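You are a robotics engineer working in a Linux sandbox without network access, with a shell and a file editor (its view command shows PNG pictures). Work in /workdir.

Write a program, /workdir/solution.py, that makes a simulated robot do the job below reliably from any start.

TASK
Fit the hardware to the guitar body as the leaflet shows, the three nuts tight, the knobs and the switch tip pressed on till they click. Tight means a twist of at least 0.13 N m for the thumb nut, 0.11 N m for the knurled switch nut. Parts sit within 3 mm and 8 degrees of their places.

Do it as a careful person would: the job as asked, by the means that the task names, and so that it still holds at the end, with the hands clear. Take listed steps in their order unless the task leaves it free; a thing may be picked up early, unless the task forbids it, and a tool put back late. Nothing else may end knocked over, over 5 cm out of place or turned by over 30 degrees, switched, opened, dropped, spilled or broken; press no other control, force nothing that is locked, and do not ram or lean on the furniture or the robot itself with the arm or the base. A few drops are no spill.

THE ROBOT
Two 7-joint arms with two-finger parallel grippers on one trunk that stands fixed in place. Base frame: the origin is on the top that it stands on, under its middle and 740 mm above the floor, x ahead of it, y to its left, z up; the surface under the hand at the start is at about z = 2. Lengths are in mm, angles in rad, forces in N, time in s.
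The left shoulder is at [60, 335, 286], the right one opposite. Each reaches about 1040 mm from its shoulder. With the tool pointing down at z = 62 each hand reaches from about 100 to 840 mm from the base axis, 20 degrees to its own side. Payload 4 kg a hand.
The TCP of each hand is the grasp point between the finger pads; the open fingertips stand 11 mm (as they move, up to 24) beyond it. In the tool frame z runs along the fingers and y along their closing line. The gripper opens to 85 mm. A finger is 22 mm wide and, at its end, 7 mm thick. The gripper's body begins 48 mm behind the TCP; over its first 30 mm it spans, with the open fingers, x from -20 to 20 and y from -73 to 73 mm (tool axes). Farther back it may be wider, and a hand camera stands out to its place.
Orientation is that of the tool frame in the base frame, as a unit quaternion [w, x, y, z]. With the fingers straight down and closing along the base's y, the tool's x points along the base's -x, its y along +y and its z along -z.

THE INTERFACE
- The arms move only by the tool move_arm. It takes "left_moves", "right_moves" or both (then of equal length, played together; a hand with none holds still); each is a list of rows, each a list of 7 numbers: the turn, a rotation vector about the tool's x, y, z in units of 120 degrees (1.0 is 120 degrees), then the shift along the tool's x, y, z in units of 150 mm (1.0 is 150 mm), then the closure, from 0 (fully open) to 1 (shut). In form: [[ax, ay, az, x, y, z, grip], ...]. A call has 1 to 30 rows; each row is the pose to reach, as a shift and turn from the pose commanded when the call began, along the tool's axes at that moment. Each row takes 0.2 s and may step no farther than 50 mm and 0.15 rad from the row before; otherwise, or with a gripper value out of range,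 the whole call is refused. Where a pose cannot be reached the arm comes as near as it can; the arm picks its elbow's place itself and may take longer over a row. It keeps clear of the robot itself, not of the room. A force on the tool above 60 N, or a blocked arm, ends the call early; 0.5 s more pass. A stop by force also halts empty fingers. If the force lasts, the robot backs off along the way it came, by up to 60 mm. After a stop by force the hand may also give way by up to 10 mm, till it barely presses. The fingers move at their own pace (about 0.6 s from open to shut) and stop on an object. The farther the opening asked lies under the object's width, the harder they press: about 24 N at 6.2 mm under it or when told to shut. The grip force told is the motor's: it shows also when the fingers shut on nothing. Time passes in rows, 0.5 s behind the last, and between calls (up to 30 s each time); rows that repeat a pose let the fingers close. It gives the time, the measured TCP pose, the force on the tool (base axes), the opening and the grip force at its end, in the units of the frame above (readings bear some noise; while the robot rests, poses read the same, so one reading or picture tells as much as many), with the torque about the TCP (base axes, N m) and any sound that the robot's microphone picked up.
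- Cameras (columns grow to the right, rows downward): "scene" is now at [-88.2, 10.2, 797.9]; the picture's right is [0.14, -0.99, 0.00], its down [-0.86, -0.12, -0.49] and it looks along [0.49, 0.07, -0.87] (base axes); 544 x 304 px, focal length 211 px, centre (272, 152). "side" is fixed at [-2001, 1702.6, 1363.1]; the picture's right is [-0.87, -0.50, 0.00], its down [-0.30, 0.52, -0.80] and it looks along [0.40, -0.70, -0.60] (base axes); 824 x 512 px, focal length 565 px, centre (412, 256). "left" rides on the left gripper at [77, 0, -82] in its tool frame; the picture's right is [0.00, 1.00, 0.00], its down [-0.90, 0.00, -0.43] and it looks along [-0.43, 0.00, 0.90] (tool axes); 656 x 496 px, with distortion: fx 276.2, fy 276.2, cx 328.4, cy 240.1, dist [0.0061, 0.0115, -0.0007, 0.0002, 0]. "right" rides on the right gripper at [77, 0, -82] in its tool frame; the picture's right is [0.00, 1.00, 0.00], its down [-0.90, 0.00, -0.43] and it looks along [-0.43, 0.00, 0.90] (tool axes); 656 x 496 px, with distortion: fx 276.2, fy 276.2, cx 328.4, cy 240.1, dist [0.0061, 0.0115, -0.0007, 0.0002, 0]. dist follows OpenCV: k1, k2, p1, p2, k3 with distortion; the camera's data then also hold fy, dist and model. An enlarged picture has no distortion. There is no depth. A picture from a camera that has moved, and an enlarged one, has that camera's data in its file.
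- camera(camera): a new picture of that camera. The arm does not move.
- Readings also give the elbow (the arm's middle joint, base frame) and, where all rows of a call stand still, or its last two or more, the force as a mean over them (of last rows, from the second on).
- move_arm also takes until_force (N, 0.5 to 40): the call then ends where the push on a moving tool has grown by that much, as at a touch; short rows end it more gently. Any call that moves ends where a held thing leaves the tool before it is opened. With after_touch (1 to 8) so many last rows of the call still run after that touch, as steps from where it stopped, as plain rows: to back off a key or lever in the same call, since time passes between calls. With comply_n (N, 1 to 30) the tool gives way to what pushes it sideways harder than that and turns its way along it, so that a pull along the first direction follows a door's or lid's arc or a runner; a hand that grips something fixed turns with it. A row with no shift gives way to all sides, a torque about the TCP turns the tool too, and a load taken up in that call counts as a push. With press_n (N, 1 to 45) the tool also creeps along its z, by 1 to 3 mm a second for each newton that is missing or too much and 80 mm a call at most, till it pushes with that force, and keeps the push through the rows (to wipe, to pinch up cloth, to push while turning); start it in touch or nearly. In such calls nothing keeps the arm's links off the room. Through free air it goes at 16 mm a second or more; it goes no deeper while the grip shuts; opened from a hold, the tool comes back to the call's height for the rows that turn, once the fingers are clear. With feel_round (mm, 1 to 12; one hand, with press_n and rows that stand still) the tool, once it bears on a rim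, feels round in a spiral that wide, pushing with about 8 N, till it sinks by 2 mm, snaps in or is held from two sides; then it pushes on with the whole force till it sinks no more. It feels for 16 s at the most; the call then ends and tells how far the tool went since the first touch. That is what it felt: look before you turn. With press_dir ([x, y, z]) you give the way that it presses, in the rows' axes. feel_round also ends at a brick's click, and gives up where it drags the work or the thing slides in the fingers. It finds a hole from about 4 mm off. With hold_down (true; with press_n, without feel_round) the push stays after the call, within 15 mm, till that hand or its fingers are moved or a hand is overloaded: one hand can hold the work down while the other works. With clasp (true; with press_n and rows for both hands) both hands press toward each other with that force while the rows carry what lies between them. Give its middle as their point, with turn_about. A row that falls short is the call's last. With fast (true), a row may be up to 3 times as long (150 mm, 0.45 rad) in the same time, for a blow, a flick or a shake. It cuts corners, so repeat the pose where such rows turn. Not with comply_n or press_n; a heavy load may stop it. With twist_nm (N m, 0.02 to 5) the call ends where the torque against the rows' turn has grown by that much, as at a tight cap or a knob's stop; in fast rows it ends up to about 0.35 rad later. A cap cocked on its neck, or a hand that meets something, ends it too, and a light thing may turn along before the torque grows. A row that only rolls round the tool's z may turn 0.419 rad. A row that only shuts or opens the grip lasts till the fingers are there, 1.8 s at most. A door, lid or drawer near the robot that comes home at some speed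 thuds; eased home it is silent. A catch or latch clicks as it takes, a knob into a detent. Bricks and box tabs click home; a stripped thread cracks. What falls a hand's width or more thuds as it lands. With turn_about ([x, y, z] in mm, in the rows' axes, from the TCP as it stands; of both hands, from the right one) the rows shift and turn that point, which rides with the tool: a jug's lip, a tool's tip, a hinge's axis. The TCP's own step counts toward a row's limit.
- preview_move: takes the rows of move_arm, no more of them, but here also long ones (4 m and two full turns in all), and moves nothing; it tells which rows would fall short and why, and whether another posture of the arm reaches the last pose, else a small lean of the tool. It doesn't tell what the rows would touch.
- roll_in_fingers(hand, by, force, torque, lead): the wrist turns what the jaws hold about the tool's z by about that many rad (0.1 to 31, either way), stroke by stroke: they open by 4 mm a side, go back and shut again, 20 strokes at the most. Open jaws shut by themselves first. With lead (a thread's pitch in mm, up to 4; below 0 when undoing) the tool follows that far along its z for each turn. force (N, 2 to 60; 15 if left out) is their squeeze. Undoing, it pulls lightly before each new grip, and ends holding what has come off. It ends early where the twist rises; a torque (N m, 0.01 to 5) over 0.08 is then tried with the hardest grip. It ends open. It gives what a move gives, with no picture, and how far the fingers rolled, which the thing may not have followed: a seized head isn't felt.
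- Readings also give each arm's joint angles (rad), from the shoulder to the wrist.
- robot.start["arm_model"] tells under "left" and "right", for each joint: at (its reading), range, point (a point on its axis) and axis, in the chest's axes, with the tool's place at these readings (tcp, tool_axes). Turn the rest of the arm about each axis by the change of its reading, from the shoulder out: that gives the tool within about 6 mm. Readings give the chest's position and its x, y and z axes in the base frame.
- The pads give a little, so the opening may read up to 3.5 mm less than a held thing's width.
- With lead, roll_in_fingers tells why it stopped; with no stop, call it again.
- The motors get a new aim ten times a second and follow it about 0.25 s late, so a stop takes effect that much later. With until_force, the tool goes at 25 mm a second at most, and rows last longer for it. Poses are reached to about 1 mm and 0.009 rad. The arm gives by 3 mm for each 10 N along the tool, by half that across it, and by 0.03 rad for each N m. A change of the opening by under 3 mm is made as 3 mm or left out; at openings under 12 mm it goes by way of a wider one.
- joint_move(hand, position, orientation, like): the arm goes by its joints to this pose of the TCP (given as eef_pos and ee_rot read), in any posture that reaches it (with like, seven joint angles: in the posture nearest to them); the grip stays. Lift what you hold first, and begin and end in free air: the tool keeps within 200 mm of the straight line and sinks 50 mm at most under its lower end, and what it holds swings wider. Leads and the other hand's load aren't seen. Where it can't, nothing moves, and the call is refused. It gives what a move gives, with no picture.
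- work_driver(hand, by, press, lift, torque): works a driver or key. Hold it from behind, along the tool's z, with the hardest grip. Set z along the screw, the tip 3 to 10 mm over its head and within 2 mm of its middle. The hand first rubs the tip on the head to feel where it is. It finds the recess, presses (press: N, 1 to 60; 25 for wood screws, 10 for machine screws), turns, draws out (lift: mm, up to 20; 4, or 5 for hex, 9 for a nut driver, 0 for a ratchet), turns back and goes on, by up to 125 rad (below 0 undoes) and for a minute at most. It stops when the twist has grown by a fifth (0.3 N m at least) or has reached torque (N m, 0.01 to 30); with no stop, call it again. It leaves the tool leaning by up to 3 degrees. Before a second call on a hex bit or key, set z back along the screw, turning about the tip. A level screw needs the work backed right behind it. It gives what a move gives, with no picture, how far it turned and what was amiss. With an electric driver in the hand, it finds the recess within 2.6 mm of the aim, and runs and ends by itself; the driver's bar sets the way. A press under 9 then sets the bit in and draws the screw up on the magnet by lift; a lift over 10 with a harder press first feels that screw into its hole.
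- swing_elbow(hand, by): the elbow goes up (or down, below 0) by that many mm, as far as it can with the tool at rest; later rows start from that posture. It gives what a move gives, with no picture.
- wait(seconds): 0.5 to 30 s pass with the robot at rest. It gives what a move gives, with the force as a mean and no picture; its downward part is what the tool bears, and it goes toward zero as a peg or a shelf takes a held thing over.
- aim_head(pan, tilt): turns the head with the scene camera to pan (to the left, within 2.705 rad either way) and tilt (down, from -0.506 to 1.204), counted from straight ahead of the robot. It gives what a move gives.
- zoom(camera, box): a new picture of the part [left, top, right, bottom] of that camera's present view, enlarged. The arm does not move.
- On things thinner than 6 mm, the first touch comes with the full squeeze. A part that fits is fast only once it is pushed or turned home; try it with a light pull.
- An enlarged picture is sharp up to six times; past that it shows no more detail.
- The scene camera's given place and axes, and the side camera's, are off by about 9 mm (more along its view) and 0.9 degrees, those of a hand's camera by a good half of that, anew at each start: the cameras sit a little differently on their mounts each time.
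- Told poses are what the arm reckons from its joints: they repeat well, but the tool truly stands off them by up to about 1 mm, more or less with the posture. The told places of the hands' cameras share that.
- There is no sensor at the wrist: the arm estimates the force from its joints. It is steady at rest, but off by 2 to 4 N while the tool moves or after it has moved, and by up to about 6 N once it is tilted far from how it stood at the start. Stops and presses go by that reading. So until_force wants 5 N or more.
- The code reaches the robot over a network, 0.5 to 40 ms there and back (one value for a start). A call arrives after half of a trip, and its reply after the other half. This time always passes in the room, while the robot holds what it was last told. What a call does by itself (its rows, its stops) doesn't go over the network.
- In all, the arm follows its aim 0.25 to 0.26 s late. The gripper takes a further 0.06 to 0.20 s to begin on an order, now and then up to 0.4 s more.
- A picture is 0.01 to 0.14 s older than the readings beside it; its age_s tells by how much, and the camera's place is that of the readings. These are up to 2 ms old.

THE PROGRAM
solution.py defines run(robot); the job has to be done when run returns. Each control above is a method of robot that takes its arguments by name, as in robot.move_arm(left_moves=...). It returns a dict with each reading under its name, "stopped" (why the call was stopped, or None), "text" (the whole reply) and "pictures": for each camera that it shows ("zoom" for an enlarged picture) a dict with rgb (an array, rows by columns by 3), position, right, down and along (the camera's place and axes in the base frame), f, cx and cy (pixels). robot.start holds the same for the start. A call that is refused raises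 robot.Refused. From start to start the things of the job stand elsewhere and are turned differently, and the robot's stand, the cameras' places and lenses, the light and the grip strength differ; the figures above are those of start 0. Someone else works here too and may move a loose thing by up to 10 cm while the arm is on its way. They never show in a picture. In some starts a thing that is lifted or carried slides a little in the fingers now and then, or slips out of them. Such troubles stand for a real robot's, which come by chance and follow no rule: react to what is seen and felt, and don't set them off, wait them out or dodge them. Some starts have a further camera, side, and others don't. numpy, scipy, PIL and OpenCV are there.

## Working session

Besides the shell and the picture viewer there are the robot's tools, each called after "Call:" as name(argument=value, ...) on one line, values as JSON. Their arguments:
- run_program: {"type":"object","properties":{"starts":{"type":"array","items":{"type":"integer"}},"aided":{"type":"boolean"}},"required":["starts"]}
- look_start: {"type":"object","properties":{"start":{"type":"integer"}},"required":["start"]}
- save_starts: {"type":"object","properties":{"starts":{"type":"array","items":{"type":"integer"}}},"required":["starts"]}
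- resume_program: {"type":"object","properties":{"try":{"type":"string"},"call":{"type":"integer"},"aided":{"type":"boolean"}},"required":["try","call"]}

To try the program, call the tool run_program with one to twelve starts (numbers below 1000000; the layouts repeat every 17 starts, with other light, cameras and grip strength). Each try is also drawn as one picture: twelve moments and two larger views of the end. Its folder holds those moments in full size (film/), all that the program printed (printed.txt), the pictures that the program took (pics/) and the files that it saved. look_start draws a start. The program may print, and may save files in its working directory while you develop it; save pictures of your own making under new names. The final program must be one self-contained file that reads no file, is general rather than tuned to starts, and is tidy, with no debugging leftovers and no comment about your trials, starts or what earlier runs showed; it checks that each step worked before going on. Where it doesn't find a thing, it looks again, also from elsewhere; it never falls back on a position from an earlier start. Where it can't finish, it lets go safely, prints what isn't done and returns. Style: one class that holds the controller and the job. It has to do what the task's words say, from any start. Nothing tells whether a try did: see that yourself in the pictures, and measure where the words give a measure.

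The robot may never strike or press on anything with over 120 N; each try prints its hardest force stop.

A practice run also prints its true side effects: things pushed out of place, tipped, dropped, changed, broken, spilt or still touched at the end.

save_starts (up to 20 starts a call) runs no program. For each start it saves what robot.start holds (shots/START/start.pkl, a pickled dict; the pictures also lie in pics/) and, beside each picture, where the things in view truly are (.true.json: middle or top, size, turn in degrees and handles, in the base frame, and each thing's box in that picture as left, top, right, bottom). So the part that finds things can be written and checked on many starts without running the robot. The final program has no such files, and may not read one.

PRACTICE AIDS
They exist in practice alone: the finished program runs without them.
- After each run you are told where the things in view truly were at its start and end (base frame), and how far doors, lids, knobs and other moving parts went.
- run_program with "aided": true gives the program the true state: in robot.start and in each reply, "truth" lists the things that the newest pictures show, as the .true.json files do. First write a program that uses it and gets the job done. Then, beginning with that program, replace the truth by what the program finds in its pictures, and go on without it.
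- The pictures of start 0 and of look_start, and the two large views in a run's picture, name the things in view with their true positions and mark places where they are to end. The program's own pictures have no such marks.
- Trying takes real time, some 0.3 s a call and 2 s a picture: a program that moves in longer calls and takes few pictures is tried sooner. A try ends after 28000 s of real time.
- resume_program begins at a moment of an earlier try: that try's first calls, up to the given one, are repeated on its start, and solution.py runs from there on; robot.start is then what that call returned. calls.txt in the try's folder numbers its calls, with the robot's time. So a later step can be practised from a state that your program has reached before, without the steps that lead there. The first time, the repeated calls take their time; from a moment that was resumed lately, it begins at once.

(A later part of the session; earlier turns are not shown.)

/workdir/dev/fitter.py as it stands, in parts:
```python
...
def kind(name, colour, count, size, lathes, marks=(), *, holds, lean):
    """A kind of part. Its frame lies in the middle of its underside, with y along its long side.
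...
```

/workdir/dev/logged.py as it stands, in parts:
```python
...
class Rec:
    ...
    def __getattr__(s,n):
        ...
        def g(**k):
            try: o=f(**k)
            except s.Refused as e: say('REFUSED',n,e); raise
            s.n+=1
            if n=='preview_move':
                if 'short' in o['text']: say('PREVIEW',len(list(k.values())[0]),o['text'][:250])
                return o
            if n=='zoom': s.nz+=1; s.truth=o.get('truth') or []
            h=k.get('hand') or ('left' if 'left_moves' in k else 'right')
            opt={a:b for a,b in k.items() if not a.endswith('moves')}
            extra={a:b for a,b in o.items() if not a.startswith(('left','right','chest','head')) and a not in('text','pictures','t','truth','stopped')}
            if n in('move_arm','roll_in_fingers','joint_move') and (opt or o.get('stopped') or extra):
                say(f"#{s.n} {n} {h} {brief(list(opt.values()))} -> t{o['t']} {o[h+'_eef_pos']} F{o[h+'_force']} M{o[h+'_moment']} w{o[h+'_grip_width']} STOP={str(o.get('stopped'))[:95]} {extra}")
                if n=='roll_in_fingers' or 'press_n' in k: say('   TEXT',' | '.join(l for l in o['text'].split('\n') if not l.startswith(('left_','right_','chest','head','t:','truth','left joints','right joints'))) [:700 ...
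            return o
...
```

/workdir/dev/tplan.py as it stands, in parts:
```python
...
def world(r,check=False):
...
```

```bash
cd /workdir/dev; cat > sl.sh <<'E'
#!/bin/bash
# short log: sl.sh RUN [from-regex] [lines]
sed -n "/${2:-^attempt}/,\$p" /workdir/runs/$1/log.txt | grep -vE "^ *(find_pose|seat_of|pick \[|plan \[|take_stock|examine|pic |unwind|refit|PREVIEW|TEXT|locate_place|insert|check_grip|= <|bear_down|tighten|press_home|inspect \[|= True|= False|set_down)|joint_move|STOP=None \{\}" | sed -E "s/\{'stopped in row[^}]*\}//; s/stopped in row [0-9]+ \((left|right) hand\): //; s/the force on the tool changed by as much as was asked[^{]*/FORCE /; s/; the command[^{]*/ /; s/M\[[^]]*\] //; s/merit=[0-9.]* //; s/^ +/ /; s/, /,/g; s/  +/ /g" | cut -c1-${4:-230} | head -${3:-100}
E
chmod +x sl.sh; ./sl.sh 014_start10 '^attempt \[step3'; grep -h -i "sound\|click\|heard" ../runs/014_start*/log.txt | cut -c1-330 | head -8; echo; ./sl.sh 014_start1 '^attempt' 70
```

```text
attempt [step3] #243 cpu55
 = {part={kind=black volume knob pose=<[206.05 221.96 -0.37] z[-0. -0.01 1. ] yaw-0.00> share=0.659} hand=right width=21.8 pose=<[201.96 221.72 25.68] z[ 0. 0.01 -1. ] yaw-0.00> gap=6. direct=True cost=0.877}
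 width 21.5 inhand <[ 4. -0. 26.06] z[-0. -0. -1.] yaw-0.00>
 support body_edges.< 26/35=0.73
 inhand <[ 2.6 0.25 27.41] z[ 0.01 -0.01 -1. ] yaw0.00> TRUE [269.0,-26.0,89.0] yaw38.0 T1 z[80.0,98.0] est [268.98 -26.49 87.78]
 #263 move_arm right [8.] -> t879.1 [267.5,-26.5,86.5] F[-0.4,-0.2,3.0] w21.5 STOP=FORCE 
 #264 move_arm right [10. [-0.002 0.008 1.] 3] -> t884.3 [267.3,-28.5,76.2] F[-0.3,-0.8,4.3] w21.5 STOP=it sank and bears again,or is held from two sides {'the right tool went since the first touch': [-0.3,-2.0,-9.9],'stopped in r
 #272 move_arm right [32.] -> t899.1 [269.5,-25.0,89.9] F[-4.8,-4.5,32.1] w0.0 STOP=None {'heard': 'snap'}
 inspected [0.591 [-0.05 0.09 -1.37] 0.008] TRUE [269.0,-25.0,57.0] yaw39.0 T0 z[49.0,66.0] home [269.34 -24.83 57.56]
END cpu 57.839111023 calls 284 pics 61
  #295 move_arm right [32.] -> t823.2 [430.9, 90.3, 100.1] F[-1.2, -3.1, 15.9] M[-0.1, 0.08, -0.01] w0.0 STOP=None {'heard': 'snap'}
  #272 move_arm right [32.] -> t899.1 [269.5, -25.0, 89.9] F[-4.8, -4.5, 32.1] M[-0.35, -0.01, 0.43] w0.0 STOP=None {'heard': 'snap'}
  #957 move_arm left [32.] -> t1887.8 [256.3, 264.2, 90.0] F[0.2, -0.1, -0.3] M[-0.04, 0.09, 0.0] w0.0 STOP=stopped in row 25 (left hand): the force on the tool changed by as much as was asked; the comma {'heard': 'snap', 'stopped in row 25 (left hand)': "the force on the tool changed by as much as was asked; the commanded pose 
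  #197 move_arm right [32.] -> t485.4 [221.4, 142.8, 89.8] F[-2.1, -6.1, 20.7] M[-0.04, -0.02, 0.37] w0.0 STOP=None {'heard': 'snap'}
   #229 move_arm left [10. [0.171 0.005 0.985] 3] -> t542.9 [247.2, 207.6, 77.0] F[0.1, 0.5, -0.2] M[0.03, 0.29, 0.28] w21.6 STOP=stopped in row 6 (left hand): it sank and bears again, or is held from two sides; the commanded {'the left tool went since the first touch': [-0.8, 0.3, -10.7], 'heard': 'snap', 'stopped in row 6 (lef
      TEXT the left tool went since the first touch: [-0.8, 0.3, -10.7] | heard: snap | stopped in row 6 (left hand): it sank and bears again, or is held from two sides; the commanded pose is now the measured one
  #274 move_arm left [32.] -> t628.0 [259.5, 111.1, 89.8] F[-3.7, 2.9, 25.6] M[0.23, 0.22, 0.16] w0.0 STOP=None {'heard': 'snap'}
  #2164 move_arm left [32.] -> t4293.9 [203.6, 134.4, 89.9] F[3.1, 1.0, 3.1] M[-0.09, 0.3, 0.02] w0.0 STOP=stopped in row 27 (left hand): the force on the tool changed by as much as was asked; the comma {'heard': 'snap', 'stopped in row 27 (left hand)': "the force on the tool changed by as much as was asked; the commanded pose n

attempt [step0] #186 cpu64
 = {part={kind=switch ring pose=<[504.76 -79.83 25.22] z[-0.02 -0.01 1. ] yaw-0.01> share=0.819} hand=left width=34 pose=<[504.35 -80.12 47.9 ] z[ 0.02 0.01 -1. ] yaw-15.01> gap=6. direct=True cost=0.604}
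 width 32.8 inhand <[ 0. -0. 22.68] z[-0. 0. -1.] yaw-15.00>
 support body_edges.< 61/86=0.71
 inhand <[-0.34 0.12 22.49] z[ 0.01 -0.01 -1. ] yaw-14.99> TRUE [432.0,90.0,78.0] yaw-102.0 T2 z[76.0,80.0] est [430.81 90.5 76.24]
 inspected [0.778 [ 0.2 0.09 -0.81] 0.007] TRUE [431.0,90.0,47.0] yaw-115.0 T0 z[46.0,48.0] home [430.57 90.34 46.67]
attempt [step1] #214 cpu66
 = {part={kind=knurled switch nut pose=<[ 582.58 -139.87 -0.57] z[ 0.02 -0. 1. ] yaw0.00> share=0.755} hand=right width=18.6 pose=<[ 582.99 -139.95 26.02] z[-0.02 0. -1. ] yaw15.00> gap=6. direct=True cost=1.704}
 !! it is no longer where it was
 !! it is no longer where it was
attempt [step1] #225 cpu67
 = {kind=knurled switch nut pose=<[ 564.15 -210.11 -0.92] z[ 0. -0.01 1. ] yaw0.00> share=0.755}
 = {part={kind=knurled switch nut pose=<[ 564.15 -210.11 -0.92] z[ 0. -0.01 1. ] yaw0.00> share=0.755} hand=right width=18.6 pose=<[ 564.18 -210.32 25.67] z[-0. 0.01 -1. ] yaw-75.00> gap=6. direct=True cost=1.914}
 width 17.6 inhand <[ 0. -0. 26.59] z[ 0. 0. -1.] yaw-75.00>
 support body_edges.< 87/117=0.75
 inhand <[ 0.14 -0.01 25.33] z[-0.01 0. -1. ] yaw-75.00> TRUE [431.0,91.0,80.0] yaw118.0 T1 z[76.0,84.0] est [431.69 91.25 79.63]
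 #257 move_arm right [8.] -> t580.5 [430.7,90.0,79.7] F[1.2,1.3,0.4] w17.6 STOP=FORCE 
 #258 move_arm right [10. [0.006 0.001 1.] 3] -> t587.7 [429.7,89.4,79.3] F[-0.3,1.3,1.1] w17.6 STOP=it sank and bears again,or is held from two sides {'the right tool went since the first touch': [-1.0,-0.7,-0.3],'stopped in row 
 #260 roll_in_fingers right [right 25. 15. 0.17 1.] -> t649.9 [430.0,89.6,79.3] F[0.1,0.2,-0.6] w27.5 STOP=None {'fingers rolled': 15.882,'strokes': 6}
 #261 roll_in_fingers right [right 25. 15. 0.17 1.] -> t719.8 [429.4,88.9,76.8] F[-0.4,0.8,-0.8] w27.5 STOP=None {'fingers rolled': 15.708,'strokes': 6}
 #262 roll_in_fingers right [right 25. 15. 0.17 1.] -> t779.8 [429.7,88.9,75.1] F[0.0,0.6,-1.7] w27.5 STOP=the twist at the wrist rose to the torque asked for {'fingers rolled': 9.442,'strokes': 6}
 inspected [0.598 [ 0.87 -1. -0.19] 0.02] TRUE [430.0,89.0,52.0] yaw-83.0 T0 z[48.0,56.0] home [431.13 90.8 51.81]
attempt [step2] #270 cpu72
 = {part={kind=switch tip pose=<[ 553.42 -106.42 -0.61] z[-0. -0. 1.] yaw-0.00> share=0.739} hand=right width=11.4 pose=<[ 560.87 -106.43 26.7 ] z[ 0. 0. -1.] yaw-0.00> gap=6. direct=True cost=1.81}
 width 11.5 inhand <[-7.5 -0. 27.3] z[ 0. -0. -1.] yaw-0.00>
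 support body_edges.< 122/190=0.64
 inhand <[-7.39 -0.03 27.33] z[ 0.02 0. -1. ] yaw-0.00> est [430.72 90.36 99.82]
 #295 move_arm right [32.] -> t823.2 [430.9,90.3,100.1] F[-1.2,-3.1,15.9] w0.0 STOP=None {'heard': 'snap'}
 inspected [0.758 [ 0.19 0.08 -2.69] 0.005] home [430.25 89.72 70.15]
 !! it does not sit on its place
attempt [step2] #302 cpu75
 = {kind=thumb nut pose=<[423.3 505.62 17.78] z[-0. 0. 1.] yaw0.00> share=0.654}
 = {kind=thumb nut pose=<[394.12 559.04 18.26] z[-0. -0. 1.] yaw-0.00> share=0.65}
 #429 move_arm left [] -> t1010.6 [660.1,314.3,359.3] F[0.3,-0.8,-0.4] w85.1 STOP=the force on the tool passed its limit at 60 N (the readings are {'stops so far': '1,the hardest at 60 N','stopped in row 21 (left hand)': 'the forc
 #430 move_arm left [] -> t1011.5 [660.2,312.7,398.1] F[-4.7,-1.1,-3.0] w85.1 STOP=None {'stops so far': '1,the hardest at 60 N'}
 !! the hand met something on its way
 !! the hand met something on its way
 !! the hand met something on its way
 !! the hand met something on its way
attempt [step2] #430 cpu111
 #432 move_arm left [] -> t1018.2 [69.6,-226.2,313.2] F[0.1,-2.8,-0.9] w85.1 STOP=None {'stops so far': '1,the hardest at 60 N'}
 #433 move_arm left [] -> t1018.9 [69.6,-226.3,313.2] F[0.2,-2.8,-1.0] w85.1 STOP=None {'stops so far': '1,the hardest at 60 N'}
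 #435 move_arm left [] -> t1022.1 [72.5,-226.1,304.2] F[-0.1,-1.1,-0.9] w85.1 STOP=None {'stops so far': '1,the hardest at 60 N'}
 #438 move_arm left [] -> t1026.6 [370.0,-283.0,283.6] F[0.7,-1.8,-1.3] w85.1 STOP=None {'stops so far': '1,the hardest at 60 N'}
 #441 move_arm left [] -> t1029.2 [343.3,-85.2,299.0] F[1.1,-2.6,-1.3] w85.1 STOP=None {'stops so far': '1,the hardest at 60 N'}
 #444 move_arm left [] -> t1032.7 [114.0,-128.1,301.3] F[0.7,-1.4,-0.2] w85.1 STOP=None {'stops so far': '1,the hardest at 60 N'}
 #447 move_arm left [] -> t1035.7 [106.6,37.8,302.0] F[0.7,-2.0,-2.9] w85.1 STOP=None {'stops so far': '1,the hardest at 60 N'}
 #450 move_arm left [] -> t1040.3 [396.0,163.5,320.6] F[-0.4,-1.3,-0.6] w85.1 STOP=None {'stops so far': '1,the hardest at 60 N'}
 #453 move_arm left [] -> t1043.4 [414.9,241.1,315.7] F[1.1,-1.2,-0.7] w85.1 STOP=None {'stops so far': '1,the hardest at 60 N'}
 #455 move_arm left [] -> t1050.0 [203.9,764.7,340.4] F[1.2,-2.0,-1.0] w85.1 STOP=None {'stops so far': '1,the hardest at 60 N'}
 #456 move_arm left [] -> t1050.9 [203.9,764.7,340.5] F[1.1,-2.0,-1.0] w85.1 STOP=None {'stops so far': '1,the hardest at 60 N'}
 #457 move_arm right [] -> t1057.6 [454.3,-94.8,341.0] F[-0.1,-0.8,-0.2] w85.1 STOP=None {'stops so far': '1,the hardest at 60 N'}
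 #458 move_arm right [] -> t1058.8 [414.6,-38.5,340.9] F[0.3,-0.3,0.2] w85.1 STOP=None {'stops so far': '1,the hardest at 60 N'}
 FLY failed right <[143.44 280.92 322.77] z[ 0.07 0.29 -0.96] yaw-38.96> strain 0.21706052716062665 at <[414.78 -38.55 340.05] z[ 0.01 0. -1. ] yaw39.26> [3.058,-0.709,1.649,1.347,0.717,1.684,-0.599]
 #461 move_arm right [] -> t1061.4 [415.3,-37.4,342.2] F[-0.4,-0.9,-0.4] w85.1 STOP=None {'stops so far': '1,the hardest at 60 N'}
 FLY failed right <[208.36 322.67 307.44] z[ 0.07 0.29 -0.96] yaw80.15> strain 0.15066737306970046 at <[415.38 -37.25 341.25] z[ 0.01 0. -1. ] yaw39.26> [3.065,-0.709,1.651,1.34,0.719,1.688,-0.599]
 #464 move_arm right [] -> t1064.0 [414.1,-36.2,342.2] F[0.5,-1.5,-2.1] w85.1 STOP=None {'stops so far': '1,the hardest at 60 N'}
 FLY failed right <[ 95.82 199.27 268.73] z[ 0.07 0.29 -0.96] yaw121.31> strain 0.06584184208570219 at <[414.18 -36.05 341.15] z[ 0. 0.01 -1. ] yaw39.73> [3.061,-0.712,1.646,1.342,0.716,1.686,-0.592]
 #467 move_arm right [] -> t1072.6 [276.0,-733.6,339.6] F[1.3,0.5,-0.6] w85.1 STOP=None {'stops so far': '1,the hardest at 60 N'}
 #468 move_arm right [] -> t1074.5 [201.4,-765.2,338.9] F[1.0,0.2,0.1] w85.1 STOP=None {'stops so far': '1,the hardest at 60 N'}
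 #472 move_arm left [] -> t1084.3 [369.3,234.0,265.9] F[0.5,-0.7,-0.4] w85.1 STOP=None {'stops so far': '1,the hardest at 60 N'}
 #473 move_arm left [] -> t1085.6 [369.6,234.3,265.9] F[0.5,-0.7,-0.4] w85.1 STOP=None {'stops so far': '1,the hardest at 60 N'}
 #476 move_arm left [] -> t1092.4 [191.4,560.4,311.1] F[1.0,-2.2,-1.0] w85.1 STOP=None {'stops so far': '1,the hardest at 60 N'}
 #479 move_arm left [] -> t1096.6 [476.3,438.0,324.6] F[0.7,-1.6,-1.4] w85.1 STOP=None {'stops so far': '1,the hardest at 60 N'}
 #482 move_arm left [] -> t1099.5 [498.0,643.7,322.6] F[0.4,-1.5,-0.9] w85.1 STOP=None {'stops so far': '1,the hardest at 60 N'}
 #485 move_arm left [] -> t1103.6 [207.8,664.6,305.3] F[2.2,-2.8,-0.3] w85.1 STOP=None {'stops so far': '1,the hardest at 60 N'}
 #488 move_arm left [] -> t1108.9 [319.2,681.1,118.3] F[0.4,-1.1,-0.1] w85.1 STOP=None {'stops so far': '1,the hardest at 60 N'}
 #491 move_arm left [] -> t1110.8 [278.3,629.9,100.0] F[1.3,-0.8,-0.6] w85.1 STOP=None {'stops so far': '1,the hardest at 60 N'}
 #494 move_arm left [] -> t1114.9 [272.3,652.3,121.9] F[2.0,-2.9,-2.2] w85.1 STOP=None {'stops so far': '1,the hardest at 60 N'}
 #497 move_arm left [] -> t1118.1 [278.5,627.1,99.2] F[0.1,-0.4,-0.6] w85.1 STOP=None {'stops so far': '1,the hardest at 60 N'}
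```

```bash
cd /workdir/runs; grep -B14 -m1 "passed its limit" 014_start1/log.txt | cut -c1-260; grep -m1 "^ *body <" 014_start1/log.txt | cut -c1-420; echo; grep -B12 -m1 "passed its limit" 014_start8/log.txt | cut -c1-260;  grep -m1 "^ *body <" 014_start8/log.txt | cut -c1-420; cd ../dev; sed -i "s/'pictures','t','truth','stopped')/'pictures','t','truth','stopped','stops so far') and not a.startswith('stopped')/" logged.py; sed -i "s/|joint_move|STOP=None/|joint_move|move_arm \\\\w+ \\\\[\\\\] .*STOP=None|STOP=None/" sl.sh; cat sl.sh | head -3 | cut -c1-400
```

```text
    find_pose [[v96 v97] thumb nut [522.   500.    14.75] [0 17.5] 14] = {kind=thumb nut pose=<[524.86 513.11   9.8 ] z[-1.   -0.02  0.05] yaw-89.00> merit=10.649 share=0.404}
    pic v98 left at [526. 518.  99.] tilt9 aimerr [-0.05  0.21 -0.29] q[-0.7  0.8 -0.5  1.4  0.4  1.2  0.1]
    find_pose [[v96 v97 v98] thumb nut [518.87 513.01  10.09] [0.971] 6] = {kind=thumb nut pose=<[515.02 518.91  10.58] z[ 0.99  0.04 -0.15] yaw92.28> merit=8.713 share=0.384}
   examine [[522. 474.   0.] switch tip] #414 cpu107
    pic v99 left at [437. 499. 111.] tilt0 aimerr [ 0.07 -0.43  0.4 ] q[-0.7  0.6 -0.5  1.9  0.3  0.8 -0.2]
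    pic v100 left at [472. 400. 111.] tilt0 aimerr [-0.41  0.72  0.14] q[-0.5  0.6 -0.5  1.9  0.3  0.8 -0.5]
    find_pose [[v99 v100] switch tip [522.   474.    14.75] [0 17.5] 14] = {kind=switch tip pose=<[512.09 459.72   5.15] z[-0.01  0.98  0.19] yaw-179.25> merit=0.303 share=0.304}
    find_pose [[v99 v100] thumb nut [522.   474.    14.75] [0 17.5] 14] = {kind=thumb nut pose=<[527.43 473.93  25.97] z[-0.99 -0.01  0.1 ] yaw-89.19> merit=2.468 share=0.325}
   examine [[686. -16.   0.] switch tip] #420 cpu109
    pic v101 left at [635. -57.  97.] tilt19 aimerr [2.92 0.2  1.03] q[ 0.6  1.1 -0.3  0.8  0.6  1.3 -1.7]
    pic v102 left at [609. -66.  80.] tilt19 aimerr [-0.61  0.55 -0.63] q[ 0.6  1.1 -0.4  0.9  0.8  1.2 -0.7]
    find_pose [[v101 v102] switch tip [686.   -16.    14.75] [0 17.5] 14] = {kind=switch tip pose=<[694.08 -13.8   21.63] z[-0.06  0.87  0.48] yaw-175.13> merit=-7.535 share=0.21}
    find_pose [[v101 v102] thumb nut [686.   -16.    14.75] [0 17.5] 14] = {kind=thumb nut pose=<[698.74   0.49  29.85] z[ 0.02 -0.73 -0.69] yaw0.82> merit=-8.801 share=0.225}
   examine [[474. 734.   0.] switch tip] #427 cpu110
    #429 move_arm left [] -> t1010.6 [660.1, 314.3, 359.3] F[0.3, -0.8, -0.4] M[0.23, -0.03, 0.16] w85.1 STOP=stopped in row 21 (left hand): the force on the tool passed its limit at 60 N (the readings are {'stops so far': '1, the hardest at 60 N', 'stopped in
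   body <[328.85 219.    45.44] z[0. 0. 1.] yaw-85.53> boards [<[ 395.71 -112.3    -0.  ] z[-0.  0.  1.] yaw178.50> <[366.53 529.11  -0.  ] z[0. 0. 1.] yaw1.27>] leaflet <[536. 232.   0.] z[0. 0. 1.] yaw0.00>

   find_pose [[v32 v33] knurled switch nut [ 392.   -338.     14.75] [0 17.5] 14] = {kind=knurled switch nut pose=<[ 393.86 -339.86   18.25] z[0.01 0.01 1.  ] yaw-0.01> merit=61.539 share=0.739}
   = {kind=knurled switch nut pose=<[ 393.86 -339.86   18.25] z[0.01 0.01 1.  ] yaw-0.00> merit=61.539 share=0.739}
  examine [[ 452. -426.    0.] cream tone knob] #156 cpu64
   pic v34 left at [ 486. -351.   91.] tilt34 aimerr [-0.49 -0.61 -0.19] q[ 1.   1.  -0.1  1.1 -0.   0.4  0.8]
   pic v35 left at [ 387. -397.   80.] tilt26 aimerr [0.04 0.14 0.38] q[ 1.2  1.1  0.2  0.9 -0.2  0.7  0.3]
   find_pose [[v34 v35] cream tone knob [ 452.   -426.     14.75] [0 17.5] 14] = {kind=cream tone knob pose=<[ 448.37 -441.53    9.78] z[-0.61  0.75 -0.25] yaw-140.95> merit=7.751 share=0.382}
   find_pose [[v34 v35] switch ring [ 452.   -426.     14.75] [0 17.5 25.5] 14] = {kind=switch ring pose=<[ 439.23 -439.46   34.93] z[-0.61  0.76 -0.21] yaw-141.34> merit=25.819 share=0.532}
   find_pose [[v34 v35] bridge post [ 452.   -426.     14.75] [0 17.5] 14] = {kind=bridge post pose=<[ 440.31 -421.14    4.4 ] z[ 0.63 -0.74  0.23] yaw41.04> merit=6.976 share=0.366}
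   find_pose [[v34 v35] knurled switch nut [ 452.   -426.     14.75] [0 17.5] 14] = {kind=knurled switch nut pose=<[ 449.87 -440.76    8.9 ] z[-0.61  0.75 -0.23] yaw-140.92> merit=10.007 share=0.46}
   pic v36 left at [ 469. -390.  112.] tilt26 aimerr [ 0.49 -0.01 -0.43] q[ 1.1  1.2  0.1  0.6 -0.2  0.9  0.4]
   find_pose [[v34 v35 v36] switch ring [ 438.62 -438.69   34.73] [18.059] 6] = {kind=switch ring pose=<[ 439.48 -441.75   30.61] z[ 0.61 -0.75  0.25] yaw39.69> merit=12.523 share=0.425}
  examine [[ 394. -472.    0.] cream tone knob] #165 cpu68
   #167 move_arm left [] -> t397.0 [710.9, 143.5, 386.2] F[-0.7, 2.3, -3.8] M[-0.35, -0.24, -0.14] w85.2 STOP=stopped in row 7 (left hand): the force on the tool passed its limit at 60 N (the readings are  {'stops so far': '1, the hardest at 60 N', 'stopped in
   body <[266.84 -10.57  46.06] z[0. 0. 1.] yaw-0.73> boards [<[412.74 354.56  -0.  ] z[-0.  0.  1.] yaw0.32> <[ 375.76 -315.01    0.  ] z[0. 0. 1.] yaw0.08>] leaflet <[536.  10.   0.] z[0. 0. 1.] yaw-1.00>
#!/bin/bash
# short log: sl.sh RUN [from-regex] [lines]
sed -n "/${2:-^attempt}/,\$p" /workdir/runs/$1/log.txt | grep -vE "^ *(find_pose|seat_of|pick \[|plan \[|take_stock|examine|pic |unwind|refit|PREVIEW|TEXT|locate_place|insert|check_grip|= <|bear_down|tighten|press_home|inspect \[|= True|= False|set_down)|joint_move|move_arm \w+ \[\] .*STOP=None|STOP=None \{\}" | sed -E "s/\{'stopped in row[^}]*\}//; s/stopped in row [0-9]+ \((left|right) hand\): /
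```

```bash
cd /workdir/dev; ./sl.sh 014_start5 '^attempt' 400 | grep -v "FLY\|^ = {kind" | head -40; echo ======; ./sl.sh 014_start3 '^attempt' 400 | grep -v "FLY" | head -60
```

```text
attempt [step0] #312 cpu131
 = {part={kind=switch ring pose=<[ 482.82 -229.3 24.96] z[-0. 0.03 1. ] yaw0.00> share=0.877} hand=right width=34 pose=<[ 482.78 -228.55 47.63] z[ 0. -0.03 -1. ] yaw14.99> gap=6. direct=True cost=0.564}
 width 32.9 inhand <[-0. -0. 22.68] z[ 0. -0. -1.] yaw15.00>
 support body_edges.< 59/87=0.68
 inhand <[-0.42 -0.22 22.96] z[-0.01 0.02 -1. ] yaw14.99> TRUE [437.0,-62.0,77.0] yaw-72.0 T3 z[74.0,79.0] est [435.66 -63.28 74.72]
 inspected [0.773 [-0.17 0.09 -0.29] 0.006] TRUE [436.0,-62.0,47.0] yaw-76.0 T0 z[46.0,48.0] home [436.3 -62.65 46.34]
attempt [step1] #467 cpu177
 = {part={kind=knurled switch nut pose=<[ 425.49 -377.08 -0.51] z[ 0. -0.02 1. ] yaw0.00> share=0.754} hand=right width=18.6 pose=<[ 425.57 -377.51 26.08] z[-0. 0.02 -1. ] yaw-15.00> gap=6. direct=True cost=1.41}
 width 18.7 inhand <[ 0. 0. 26.59] z[-0. 0. -1.] yaw-15.00>
 support body_edges.< 86/117=0.73
 inhand <[-0.61 -0.04 26.24] z[-0.01 -0. -1. ] yaw-15.00> TRUE [435.0,-63.0,79.0] yaw80.0 T0 z[75.0,83.0] est [435.12 -63.14 78.91]
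 #487 move_arm right [8.] -> t1024.5 [437.0,-62.3,80.5] F[-2.2,0.1,2.4] w18.7 STOP=FORCE 
 #488 move_arm right [10. [0.003 -0.003 1.] 3] -> t1031.2 [435.9,-63.5,80.3] F[-3.5,-1.1,2.4] w18.7 STOP=it sank and bears again,or is held from two sides {'the right tool went since the first touch': [-1.2,-1.2,-0.1],'stopped in 
 #490 roll_in_fingers right [right 25. 15. 0.17 1.] -> t1053.8 [437.9,-63.5,87.0] F[-0.2,0.7,0.0] w4.1 STOP=the grip shut on nothing {'fingers rolled': 3.665,'strokes': 2}
 inspected [0.64 [ 0.31 -0.54 5.61] 0.022] TRUE [436.0,-63.0,58.0] yaw-87.0 T0 z[54.0,62.0] home [436.31 -62.78 51.52]
 !! it does not sit on its place
attempt [step1] #498 cpu178
 find_bench [] #764 cpu315
 support board_edges 184/264=0.70
 support board_edges 51/175=0.29
 support board_edges 291/410=0.71
 measure_body [[v197 v198 v199 v200 v201 v202 v203 v204 v205 v206 v207 v208]] #807 cpu342
 support body_edges.< 540/706=0.77
 body <[335.91 67.59 45.8 ] z[ 0. -0. 1.] yaw-86.86> boards [<[ 374.24 -264.88 0. ] z[-0. -0. 1.] yaw0.00> <[273. 395.89 0. ] z[-0. -0. 1.] yaw-0.20>] leaflet <[538. 64. 0.] z[0. 0. 1.] yaw-1.00>
 !! it is nowhere to be seen
 !! it is nowhere to be seen
attempt [step1] #979 cpu437
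 find_bench [] #1183 cpu510
 support board_edges 48/157=0.31
 support board_edges 228/343=0.66
 support board_edges 169/299=0.56
 measure_body [[v318 v319 v320 v321 v322 v323 v324 v325 v326 v327 v328 v329]] #1229 cpu538
 support body_edges.< 536/714=0.75
 body <[335.99 67.44 45.6 ] z[ 0. -0. 1.] yaw-86.89> boards [<[273.36 395.78 0. ] z[-0. 0. 1.] yaw-0.24> <[ 374.97 -265.24 -0. ] z[0. 0. 1.] yaw-0.23>] leaflet <[540. 62. 0.] z[0. 0. 1.] yaw-1.00>
 !! it is nowhere to be seen
 !! it is nowhere to be seen
GIVEN UP knurled switch nut
attempt [step2] #1476 cpu635
 !! there is no room for the fingers
 !! there is no room for the fingers
======
attempt [step0] #254 cpu121
 = {part={kind=bridge post pose=<[416.16 511.06 3.74] z[0.01 0.03 1. ] yaw-0.01> share=0.646} hand=left width=17.6 pose=<[416.51 512.11 44.24] z[-0.01 -0.03 -1. ] yaw44.99> gap=6. direct=True cost=0.931}
 width 17.6 inhand <[ 0. -0. 40.52] z[ 0. -0. -1.] yaw45.00>
 support body_edges.< 59/70=0.86
 inhand <[-1.14 -0.27 40.61] z[ 0. 0.01 -1. ] yaw45.00> TRUE [328.0,168.0,83.0] yaw-153.0 T1 z[67.0,99.0] est [327.32 168.02 82.6 ]
 #274 move_arm left [8.] -> t624.0 [329.1,167.3,84.9] F[-0.7,0.5,0.4] w17.6 STOP=FORCE 
 #275 move_arm left [10. [0.001 -0.013 1.] 3] -> t627.1 [328.6,168.0,72.2] F[-0.3,-0.5,0.6] w17.6 STOP=it sank and bears again,or is held from two sides {'the left tool went since the first touch': [-0.4,0.4,-12.3],'stopped in row
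 inspected [0.647 [ 0.11 -0.57 2.55] 0.007] TRUE [328.0,168.0,48.0] yaw-154.0 T0 z[32.0,64.0] home [327.96 167.44 45.88]
 !! it does not sit on its place
attempt [step0] #286 cpu124
 = {kind=bridge post pose=<[124.52 430.32 0.35] z[0. 0.01 1. ] yaw-0.00> share=0.592}
 = {part={kind=bridge post pose=<[124.52 430.32 0.35] z[0. 0.01 1. ] yaw-0.00> share=0.592} hand=left width=17.6 pose=<[133.56 439.53 34.16] z[-0.46 -0.46 -0.76] yaw44.83> gap=6. direct=False cost=4.958}
 width 17.6 inhand <[12.08 -0. 34.12] z[-0.64 -0. -0.77] yaw52.55>
 = {kind=bridge post pose=<[164.98 120.23 0.36] z[ 0. -0. 1.] yaw0.00> share=0.644}
attempt [step0] #351 cpu157
 = {part={kind=bridge post pose=<[164.98 120.23 0.36] z[ 0. -0. 1.] yaw0.00> share=0.644} hand=right width=17.6 pose=<[165.01 120.04 39.87] z[-0. 0. -1.] yaw135.00> gap=6. direct=True cost=0.969}
 width 18.1 inhand <[-0. -0. 39.52] z[ 0. 0. -1.] yaw135.00>
 support body_edges.< 16/70=0.23
 measure_body [[v83] [right]] #374 cpu164
 support body_edges.< 349/572=0.61
 body <[363.93 124.6 44.7 ] z[ 0. -0. 1.] yaw-89.93> boards [<[ 377.59 -208.98 0. ] z[ 0. -0. 1.] yaw177.05> <[374.78 434.53 -0. ] z[ 0. -0. 1.] yaw0.46>] leaflet <[538. 122. 0.] z[0. 0. 1.] yaw-1.00>
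 inhand <[-0.57 0.02 41.13] z[ 0. -0. -1.] yaw135.00> TRUE [328.0,169.0,81.0] yaw-48.0 T0 z[65.0,97.0] est [326.5 167.99 79.22]
 !! the arm cannot get there
 !! the arm cannot get there
GIVEN UP bridge post
attempt [step1] #395 cpu165
 = {kind=switch ring pose=<[ 486.28 -177.29 24.82] z[-0.01 0.02 1. ] yaw0.01> share=0.828}
 = {kind=cream tone knob pose=<[404.51 379.45 30.98] z[ 0.99 -0.12 0.02] yaw72.28> share=0.472}
 = {kind=bridge post pose=<[334.24 175.16 51.95] z[0.44 0.89 0.13] yaw-22.83> share=0.505}
 = {part={kind=bridge post pose=<[334.24 175.16 51.95] z[0.44 0.89 0.13] yaw-22.83> share=0.505} hand=left width=17.6 pose=<[343.34 196.3 74.93] z[-0.12 -0.37 -0.92] yaw61.65> gap=6. direct=False cost=6.788}
 width 17.6 inhand <[-12.28 -0. 30.12] z[ 0.87 -0. -0.5 ] yaw73.90>
 = {kind=bridge post pose=<[ 420.51 -216.8 18.5 ] z[0.01 0. 1. ] yaw-0.00> share=0.627}
attempt [step1] #560 cpu222
 = {part={kind=bridge post pose=<[ 420.51 -216.8 18.5 ] z[0.01 0. 1. ] yaw-0.00> share=0.627} hand=left width=17.6 pose=<[ 420.71 -216.62 58.01] z[-0.01 -0. -1. ] yaw-60.00> gap=6. direct=True cost=0.684}
 width 17.6 inhand <[-0. -0. 39.52] z[-0. 0. -1.] yaw-60.00>
 support body_edges.< 59/70=0.85
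 inhand <[-0.84 -0.06 40.7 ] z[ 0. 0. -1.] yaw-60.00> TRUE [403.0,168.0,81.0] yaw-131.0 T0 z[65.0,97.0] est [401.87 168.27 80.06]
 #580 move_arm left [8.] -> t1203.4 [402.7,168.1,84.1] F[0.5,0.0,-2.0] w17.6 STOP=FORCE 
 #581 move_arm left [10. [0.002 -0.001 1.] 3] -> t1212.1 [400.8,168.5,72.5] F[1.1,-0.3,1.0] w17.6 STOP=it sank and bears again,or is held from two sides {'the left tool went since the first touch': [-1.6,0.3,0.2],'stopped in row 6
 inspected [0.65 [ 0.16 -0.35 2.72] 0.006] TRUE [402.0,168.0,48.0] yaw-132.0 T0 z[32.0,64.0] home [401.82 168.07 45.45]
 !! it does not sit on its place
attempt [step1] #590 cpu226
 find_bench [] #743 cpu286
 support board_edges 199/368=0.54
 support board_edges 156/271=0.58
 measure_body [[v186 v187 v188 v189 v190 v191 v192 v193 v194 v195 v196 v197]] #788 cpu309
 support body_edges.< 480/716=0.67
 body <[364.85 123.41 45.81] z[0. 0. 1.] yaw-90.03> boards [<[375.17 434.53 -0. ] z[ 0. -0. 1.] yaw0.05> <[ 377.18 -208.21 -0. ] z[-0. 0. 1.] yaw176.87>] leaflet <[540. 124. 0.] z[0. 0. 1.] yaw0.00>
 = {kind=bridge pose=<[218.94 347.69 0.55] z[ 0.01 -0. 1. ] yaw96.61> share=0.712}
 = {kind=cream tone knob pose=<[403.93 472.07 17.54] z[0. 0.01 1. ] yaw-0.00> share=0.582}
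 = {kind=knurled switch nut pose=<[ 454.64 -336.52 -0.59] z[ 0.02 -0.01 1. ] yaw0.01> share=0.739}
 = {kind=cream tone knob pose=<[352.96 523.59 -0.36] z[-0. 0. 1.] yaw0.00> share=0.541}
 !! it is nowhere to be seen
 !! it is nowhere to be seen
GIVEN UP bridge post
attempt [step2] #915 cpu363
 = {part={kind=bridge pose=<[218.94 347.69 0.55] z[ 0.01 -0. 1. ] yaw96.61> share=0.712} hand=right width=14 pose=<[211.74 346.78 25.91] z[-0.01 0. -1. ] yaw6.61> gap=6. direct=True cost=3.758}
 !! the arm cannot get there
 !! the arm cannot get there
attempt [step2] #920 cpu364
```

```bash
cd /workdir/dev; export OMP_NUM_THREADS=1 OPENBLAS_NUM_THREADS=1; cat ortho.py; cat > tworlds.py <<'E'
from tplan import *
def mk(r):
    f=world(r); return r,dict(body=f.body,leaflet=f.leaflet,boards=f.boards,loose=[(p.kind.name,p.pose) for p in f.loose],bumps=f.bumps,clutter=f.clutter,work_area=f.work_area,marked=f.marked)
if __name__=='__main__':
    with Pool(2) as P: W=dict(P.map(mk,RUNS))
    pickle.dump(W,open('worlds.pkl','wb')); print(list(W))
E
time python3 tworlds.py; ./sl.sh 014_start6 '^attempt' 400 | grep -v "FLY" | head -24;  ./sl.sh 014_start8 '^attempt' 400 | grep -v "FLY" | head -24; grep "= {kind=switch tip" ../runs/014_start5/log.txt | grep -v find_pose | head -3;  grep "= {kind=bridge pose" ../runs/014_start8/log.txt | grep -v find_pose | head -3
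```

```text
from tparts import *
def survey(r):
    V,T=load(r,('survey',))
    for v in V: v.eye=v.tool@cal[r,v.hand]
    return V,T
def ortho(V,by,z=9,res=1.5):
    X,Y=np.meshgrid(np.arange(760,-20,-res),np.arange(by+720,by-720,-res),indexing='ij')
    P=np.dstack([X,Y,0*X+z]); out=np.zeros(X.shape+(3,),np.uint8); best=np.full(X.shape,1e9)
    for v in V:
        u,_=project(v,P); ok=(u>0).all(2)&(u[...,0]<655)&(u[...,1]<501)
        d=np.linalg.norm(P[...,:2]-v.tag[1][:2],axis=2); m=ok&(d<best)
        out[m]=sample(v.rgb,u)[m]; best[m]=d[m]
    return out[...,::-1]
if __name__=='__main__':
    ims=[];lab=[]
    for r in [RUNS[int(i)] for i in sys.argv[1:]]:
        V,T=survey(r); by=[t for t in T if t['name']=='guitar body'][0]['centre'][1]
        ims.append(ortho(V,by)); lab.append(r)
    mont(ims,2,labels=lab)
    print(sorted({t['name'] for t in T}))
['009_start0', '009_start14', '010_start108', '010_start126', '010_start144', '010_start162', '010_start18', '010_start180', '010_start198', '010_start216', '010_start36', '010_start54', '010_start72', '010_start90']
attempt [step0] #176 cpu56
 = {part={kind=tailpiece pose=<[531.72 353.55 10.45] z[ 0.11 -0.99 0.09] yaw-89.01> share=0.648} hand=left width=14 pose=<[523.31 348.34 40.18] z[ 0.17 -0.07 -0.98] yaw7.26> gap=1.8 direct=False cost=14.911}
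 width 14.1 inhand <[ 4. -7. 30.29] z[ 0. 1. -0.] yaw180.00>
 = {kind=tailpiece pose=<[128.15 172.14 9.02] z[-0.51 0.86 0.01] yaw165.96> share=0.689}
attempt [step0] #202 cpu60
 = {part={kind=tailpiece pose=<[128.15 172.14 9.02] z[-0.51 0.86 0.01] yaw165.96> share=0.689} hand=right width=14 pose=<[128.05 179.98 30.01] z[-0.16 -0.09 -0.98] yaw30.88> gap=6. direct=False cost=7.791}
 !! the arm cannot get there
 !! the arm cannot get there
attempt [step0] #210 cpu61
 = {part={kind=tailpiece pose=<[128.15 172.14 9.02] z[-0.51 0.86 0.01] yaw165.96> share=0.689} hand=right width=14 pose=<[128.05 179.98 30.01] z[-0.16 -0.09 -0.98] yaw30.88> gap=6. direct=False cost=7.968}
 !! the arm cannot get there
 !! the arm cannot get there
GIVEN UP tailpiece
attempt [step1] #213 cpu62
 = {part={kind=thumb nut pose=<[494.71 430.26 18.23] z[-0.01 0.01 1. ] yaw0.00> share=0.646} hand=left width=17.8 pose=<[494.47 430.47 44.44] z[ 0.01 -0.01 -1. ] yaw15.00> gap=6. direct=True cost=1.472}
 width 17.8 inhand <[ 0. -0. 26.21] z[-0. -0. -1.] yaw15.00>
 support body_edges.< 42/109=0.38
 inhand <[-0.65 0.01 26.17] z[-0.02 -0. -1. ] yaw15.00> TRUE [308.0,213.0,93.0] yaw79.0 T1 z[87.0,99.0] est [307.39 213.23 92.91]
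 #237 move_arm left [8.] -> t519.7 [309.2,212.0,92.5] F[3.1,-1.3,0.9] w17.8 STOP=FORCE 
 #238 move_arm left [10. [-0.004 0.001 1.] 3] -> t525.5 [309.0,211.9,91.9] F[2.4,-0.3,2.0] w17.8 STOP=it sank and bears again,or is held from two sides {'the left tool went since the first touch': [-0.1,-0.2,-0.5],'stopped in row 
 #240 roll_in_fingers left [left 25. 15. 0.19 1.] -> t590.0 [307.9,211.6,92.3] F[2.6,-1.1,1.0] w26.3 STOP=None {'fingers rolled': 16.93,'strokes': 6}
 #241 roll_in_fingers left [left 25. 15. 0.19 1.] -> t659.3 [308.2,211.7,91.2] F[3.2,-0.3,-0.3] w26.3 STOP=None {'fingers rolled': 15.359,'strokes': 6}
 #242 roll_in_fingers left [left 25. 15. 0.19 1.] -> t722.8 [308.3,212.6,89.6] F[3.1,-0.6,1.3] w26.3 STOP=the twist at the wrist rose to the torque asked for {'fingers rolled': 9.913,'strokes': 6}
 inspected [0.671 [ 0.18 -0.33 0.5 ] 0.007] TRUE [308.0,212.0,66.0] yaw-175.0 T0 z[60.0,72.0] home [307.9 212.35 65.63]
attempt [step0] #280 cpu123
 = {part={kind=bridge post pose=<[181.82 234.2 -0.47] z[ 0. -0. 1.] yaw0.00> share=0.673} hand=right width=17.6 pose=<[181.96 234.13 39.05] z[-0. 0. -1.] yaw75.00> gap=6. direct=True cost=0.819}
 !! the arm cannot get there
 !! the arm cannot get there
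attempt [step0] #288 cpu128
 = {part={kind=bridge post pose=<[260.33 184.92 2.39] z[ 0. -0. 1.] yaw0.00> share=0.634} hand=right width=17.6 pose=<[260.47 184.79 41.9 ] z[-0. 0. -1.] yaw90.00> gap=6. direct=True cost=0.602}
 !! the arm cannot get there
 !! the arm cannot get there
attempt [step0] #291 cpu132
 = {part={kind=bridge post pose=<[260.33 184.92 2.39] z[ 0. -0. 1.] yaw0.00> share=0.634} hand=right width=17.6 pose=<[260.47 184.79 41.9 ] z[-0. 0. -1.] yaw75.00> gap=6. direct=True cost=0.741}
 !! the arm cannot get there
 !! the arm cannot get there
GIVEN UP bridge post
attempt [step1] #294 cpu136
 = {part={kind=bridge post pose=<[181.82 234.2 -0.47] z[ 0. -0. 1.] yaw0.00> share=0.673} hand=right width=17.6 pose=<[181.96 234.13 39.05] z[-0. 0. -1.] yaw75.00> gap=6. direct=True cost=0.529}
 !! the arm cannot get there
 !! the arm cannot get there
attempt [step1] #297 cpu142
 = {part={kind=bridge post pose=<[181.82 234.2 -0.47] z[ 0. -0. 1.] yaw0.00> share=0.673} hand=right width=17.6 pose=<[181.96 234.13 39.05] z[-0. 0. -1.] yaw75.00> gap=6. direct=True cost=0.563}
 !! the arm cannot get there
 !! the arm cannot get there
attempt [step1] #300 cpu146
 = {part={kind=bridge post pose=<[260.33 184.92 2.39] z[ 0. -0. 1.] yaw0.00> share=0.634} hand=right width=17.6 pose=<[260.47 184.79 41.9 ] z[-0. 0. -1.] yaw45.00> gap=6. direct=True cost=0.779}
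 !! the arm cannot get there
   = {kind=switch tip pose=<[ 217.66 -215.36    4.88] z[-0.31 -0.95  0.05] yaw-16.99> merit=45.005 share=0.781}
     = {kind=switch tip pose=<[ 217.62 -215.19    4.89] z[-0.31 -0.95  0.05] yaw-16.95> merit=41.506 share=0.751}
    = {kind=switch tip pose=<[ 217.67 -215.05    4.7 ] z[-0.3  -0.95  0.05] yaw-16.79> merit=45.988 share=0.783}
   = {kind=bridge pose=<[506.57 210.83   1.36] z[ 0.11 -0.01  0.99] yaw-7.88> merit=214.859 share=0.782}
   = {kind=bridge pose=<[508.01 210.63   1.32] z[-0.01  0.    1.  ] yaw-7.78> merit=185.845 share=0.672}
real	4m19.751s
user	7m25.285s
sys	0m11.911s
```

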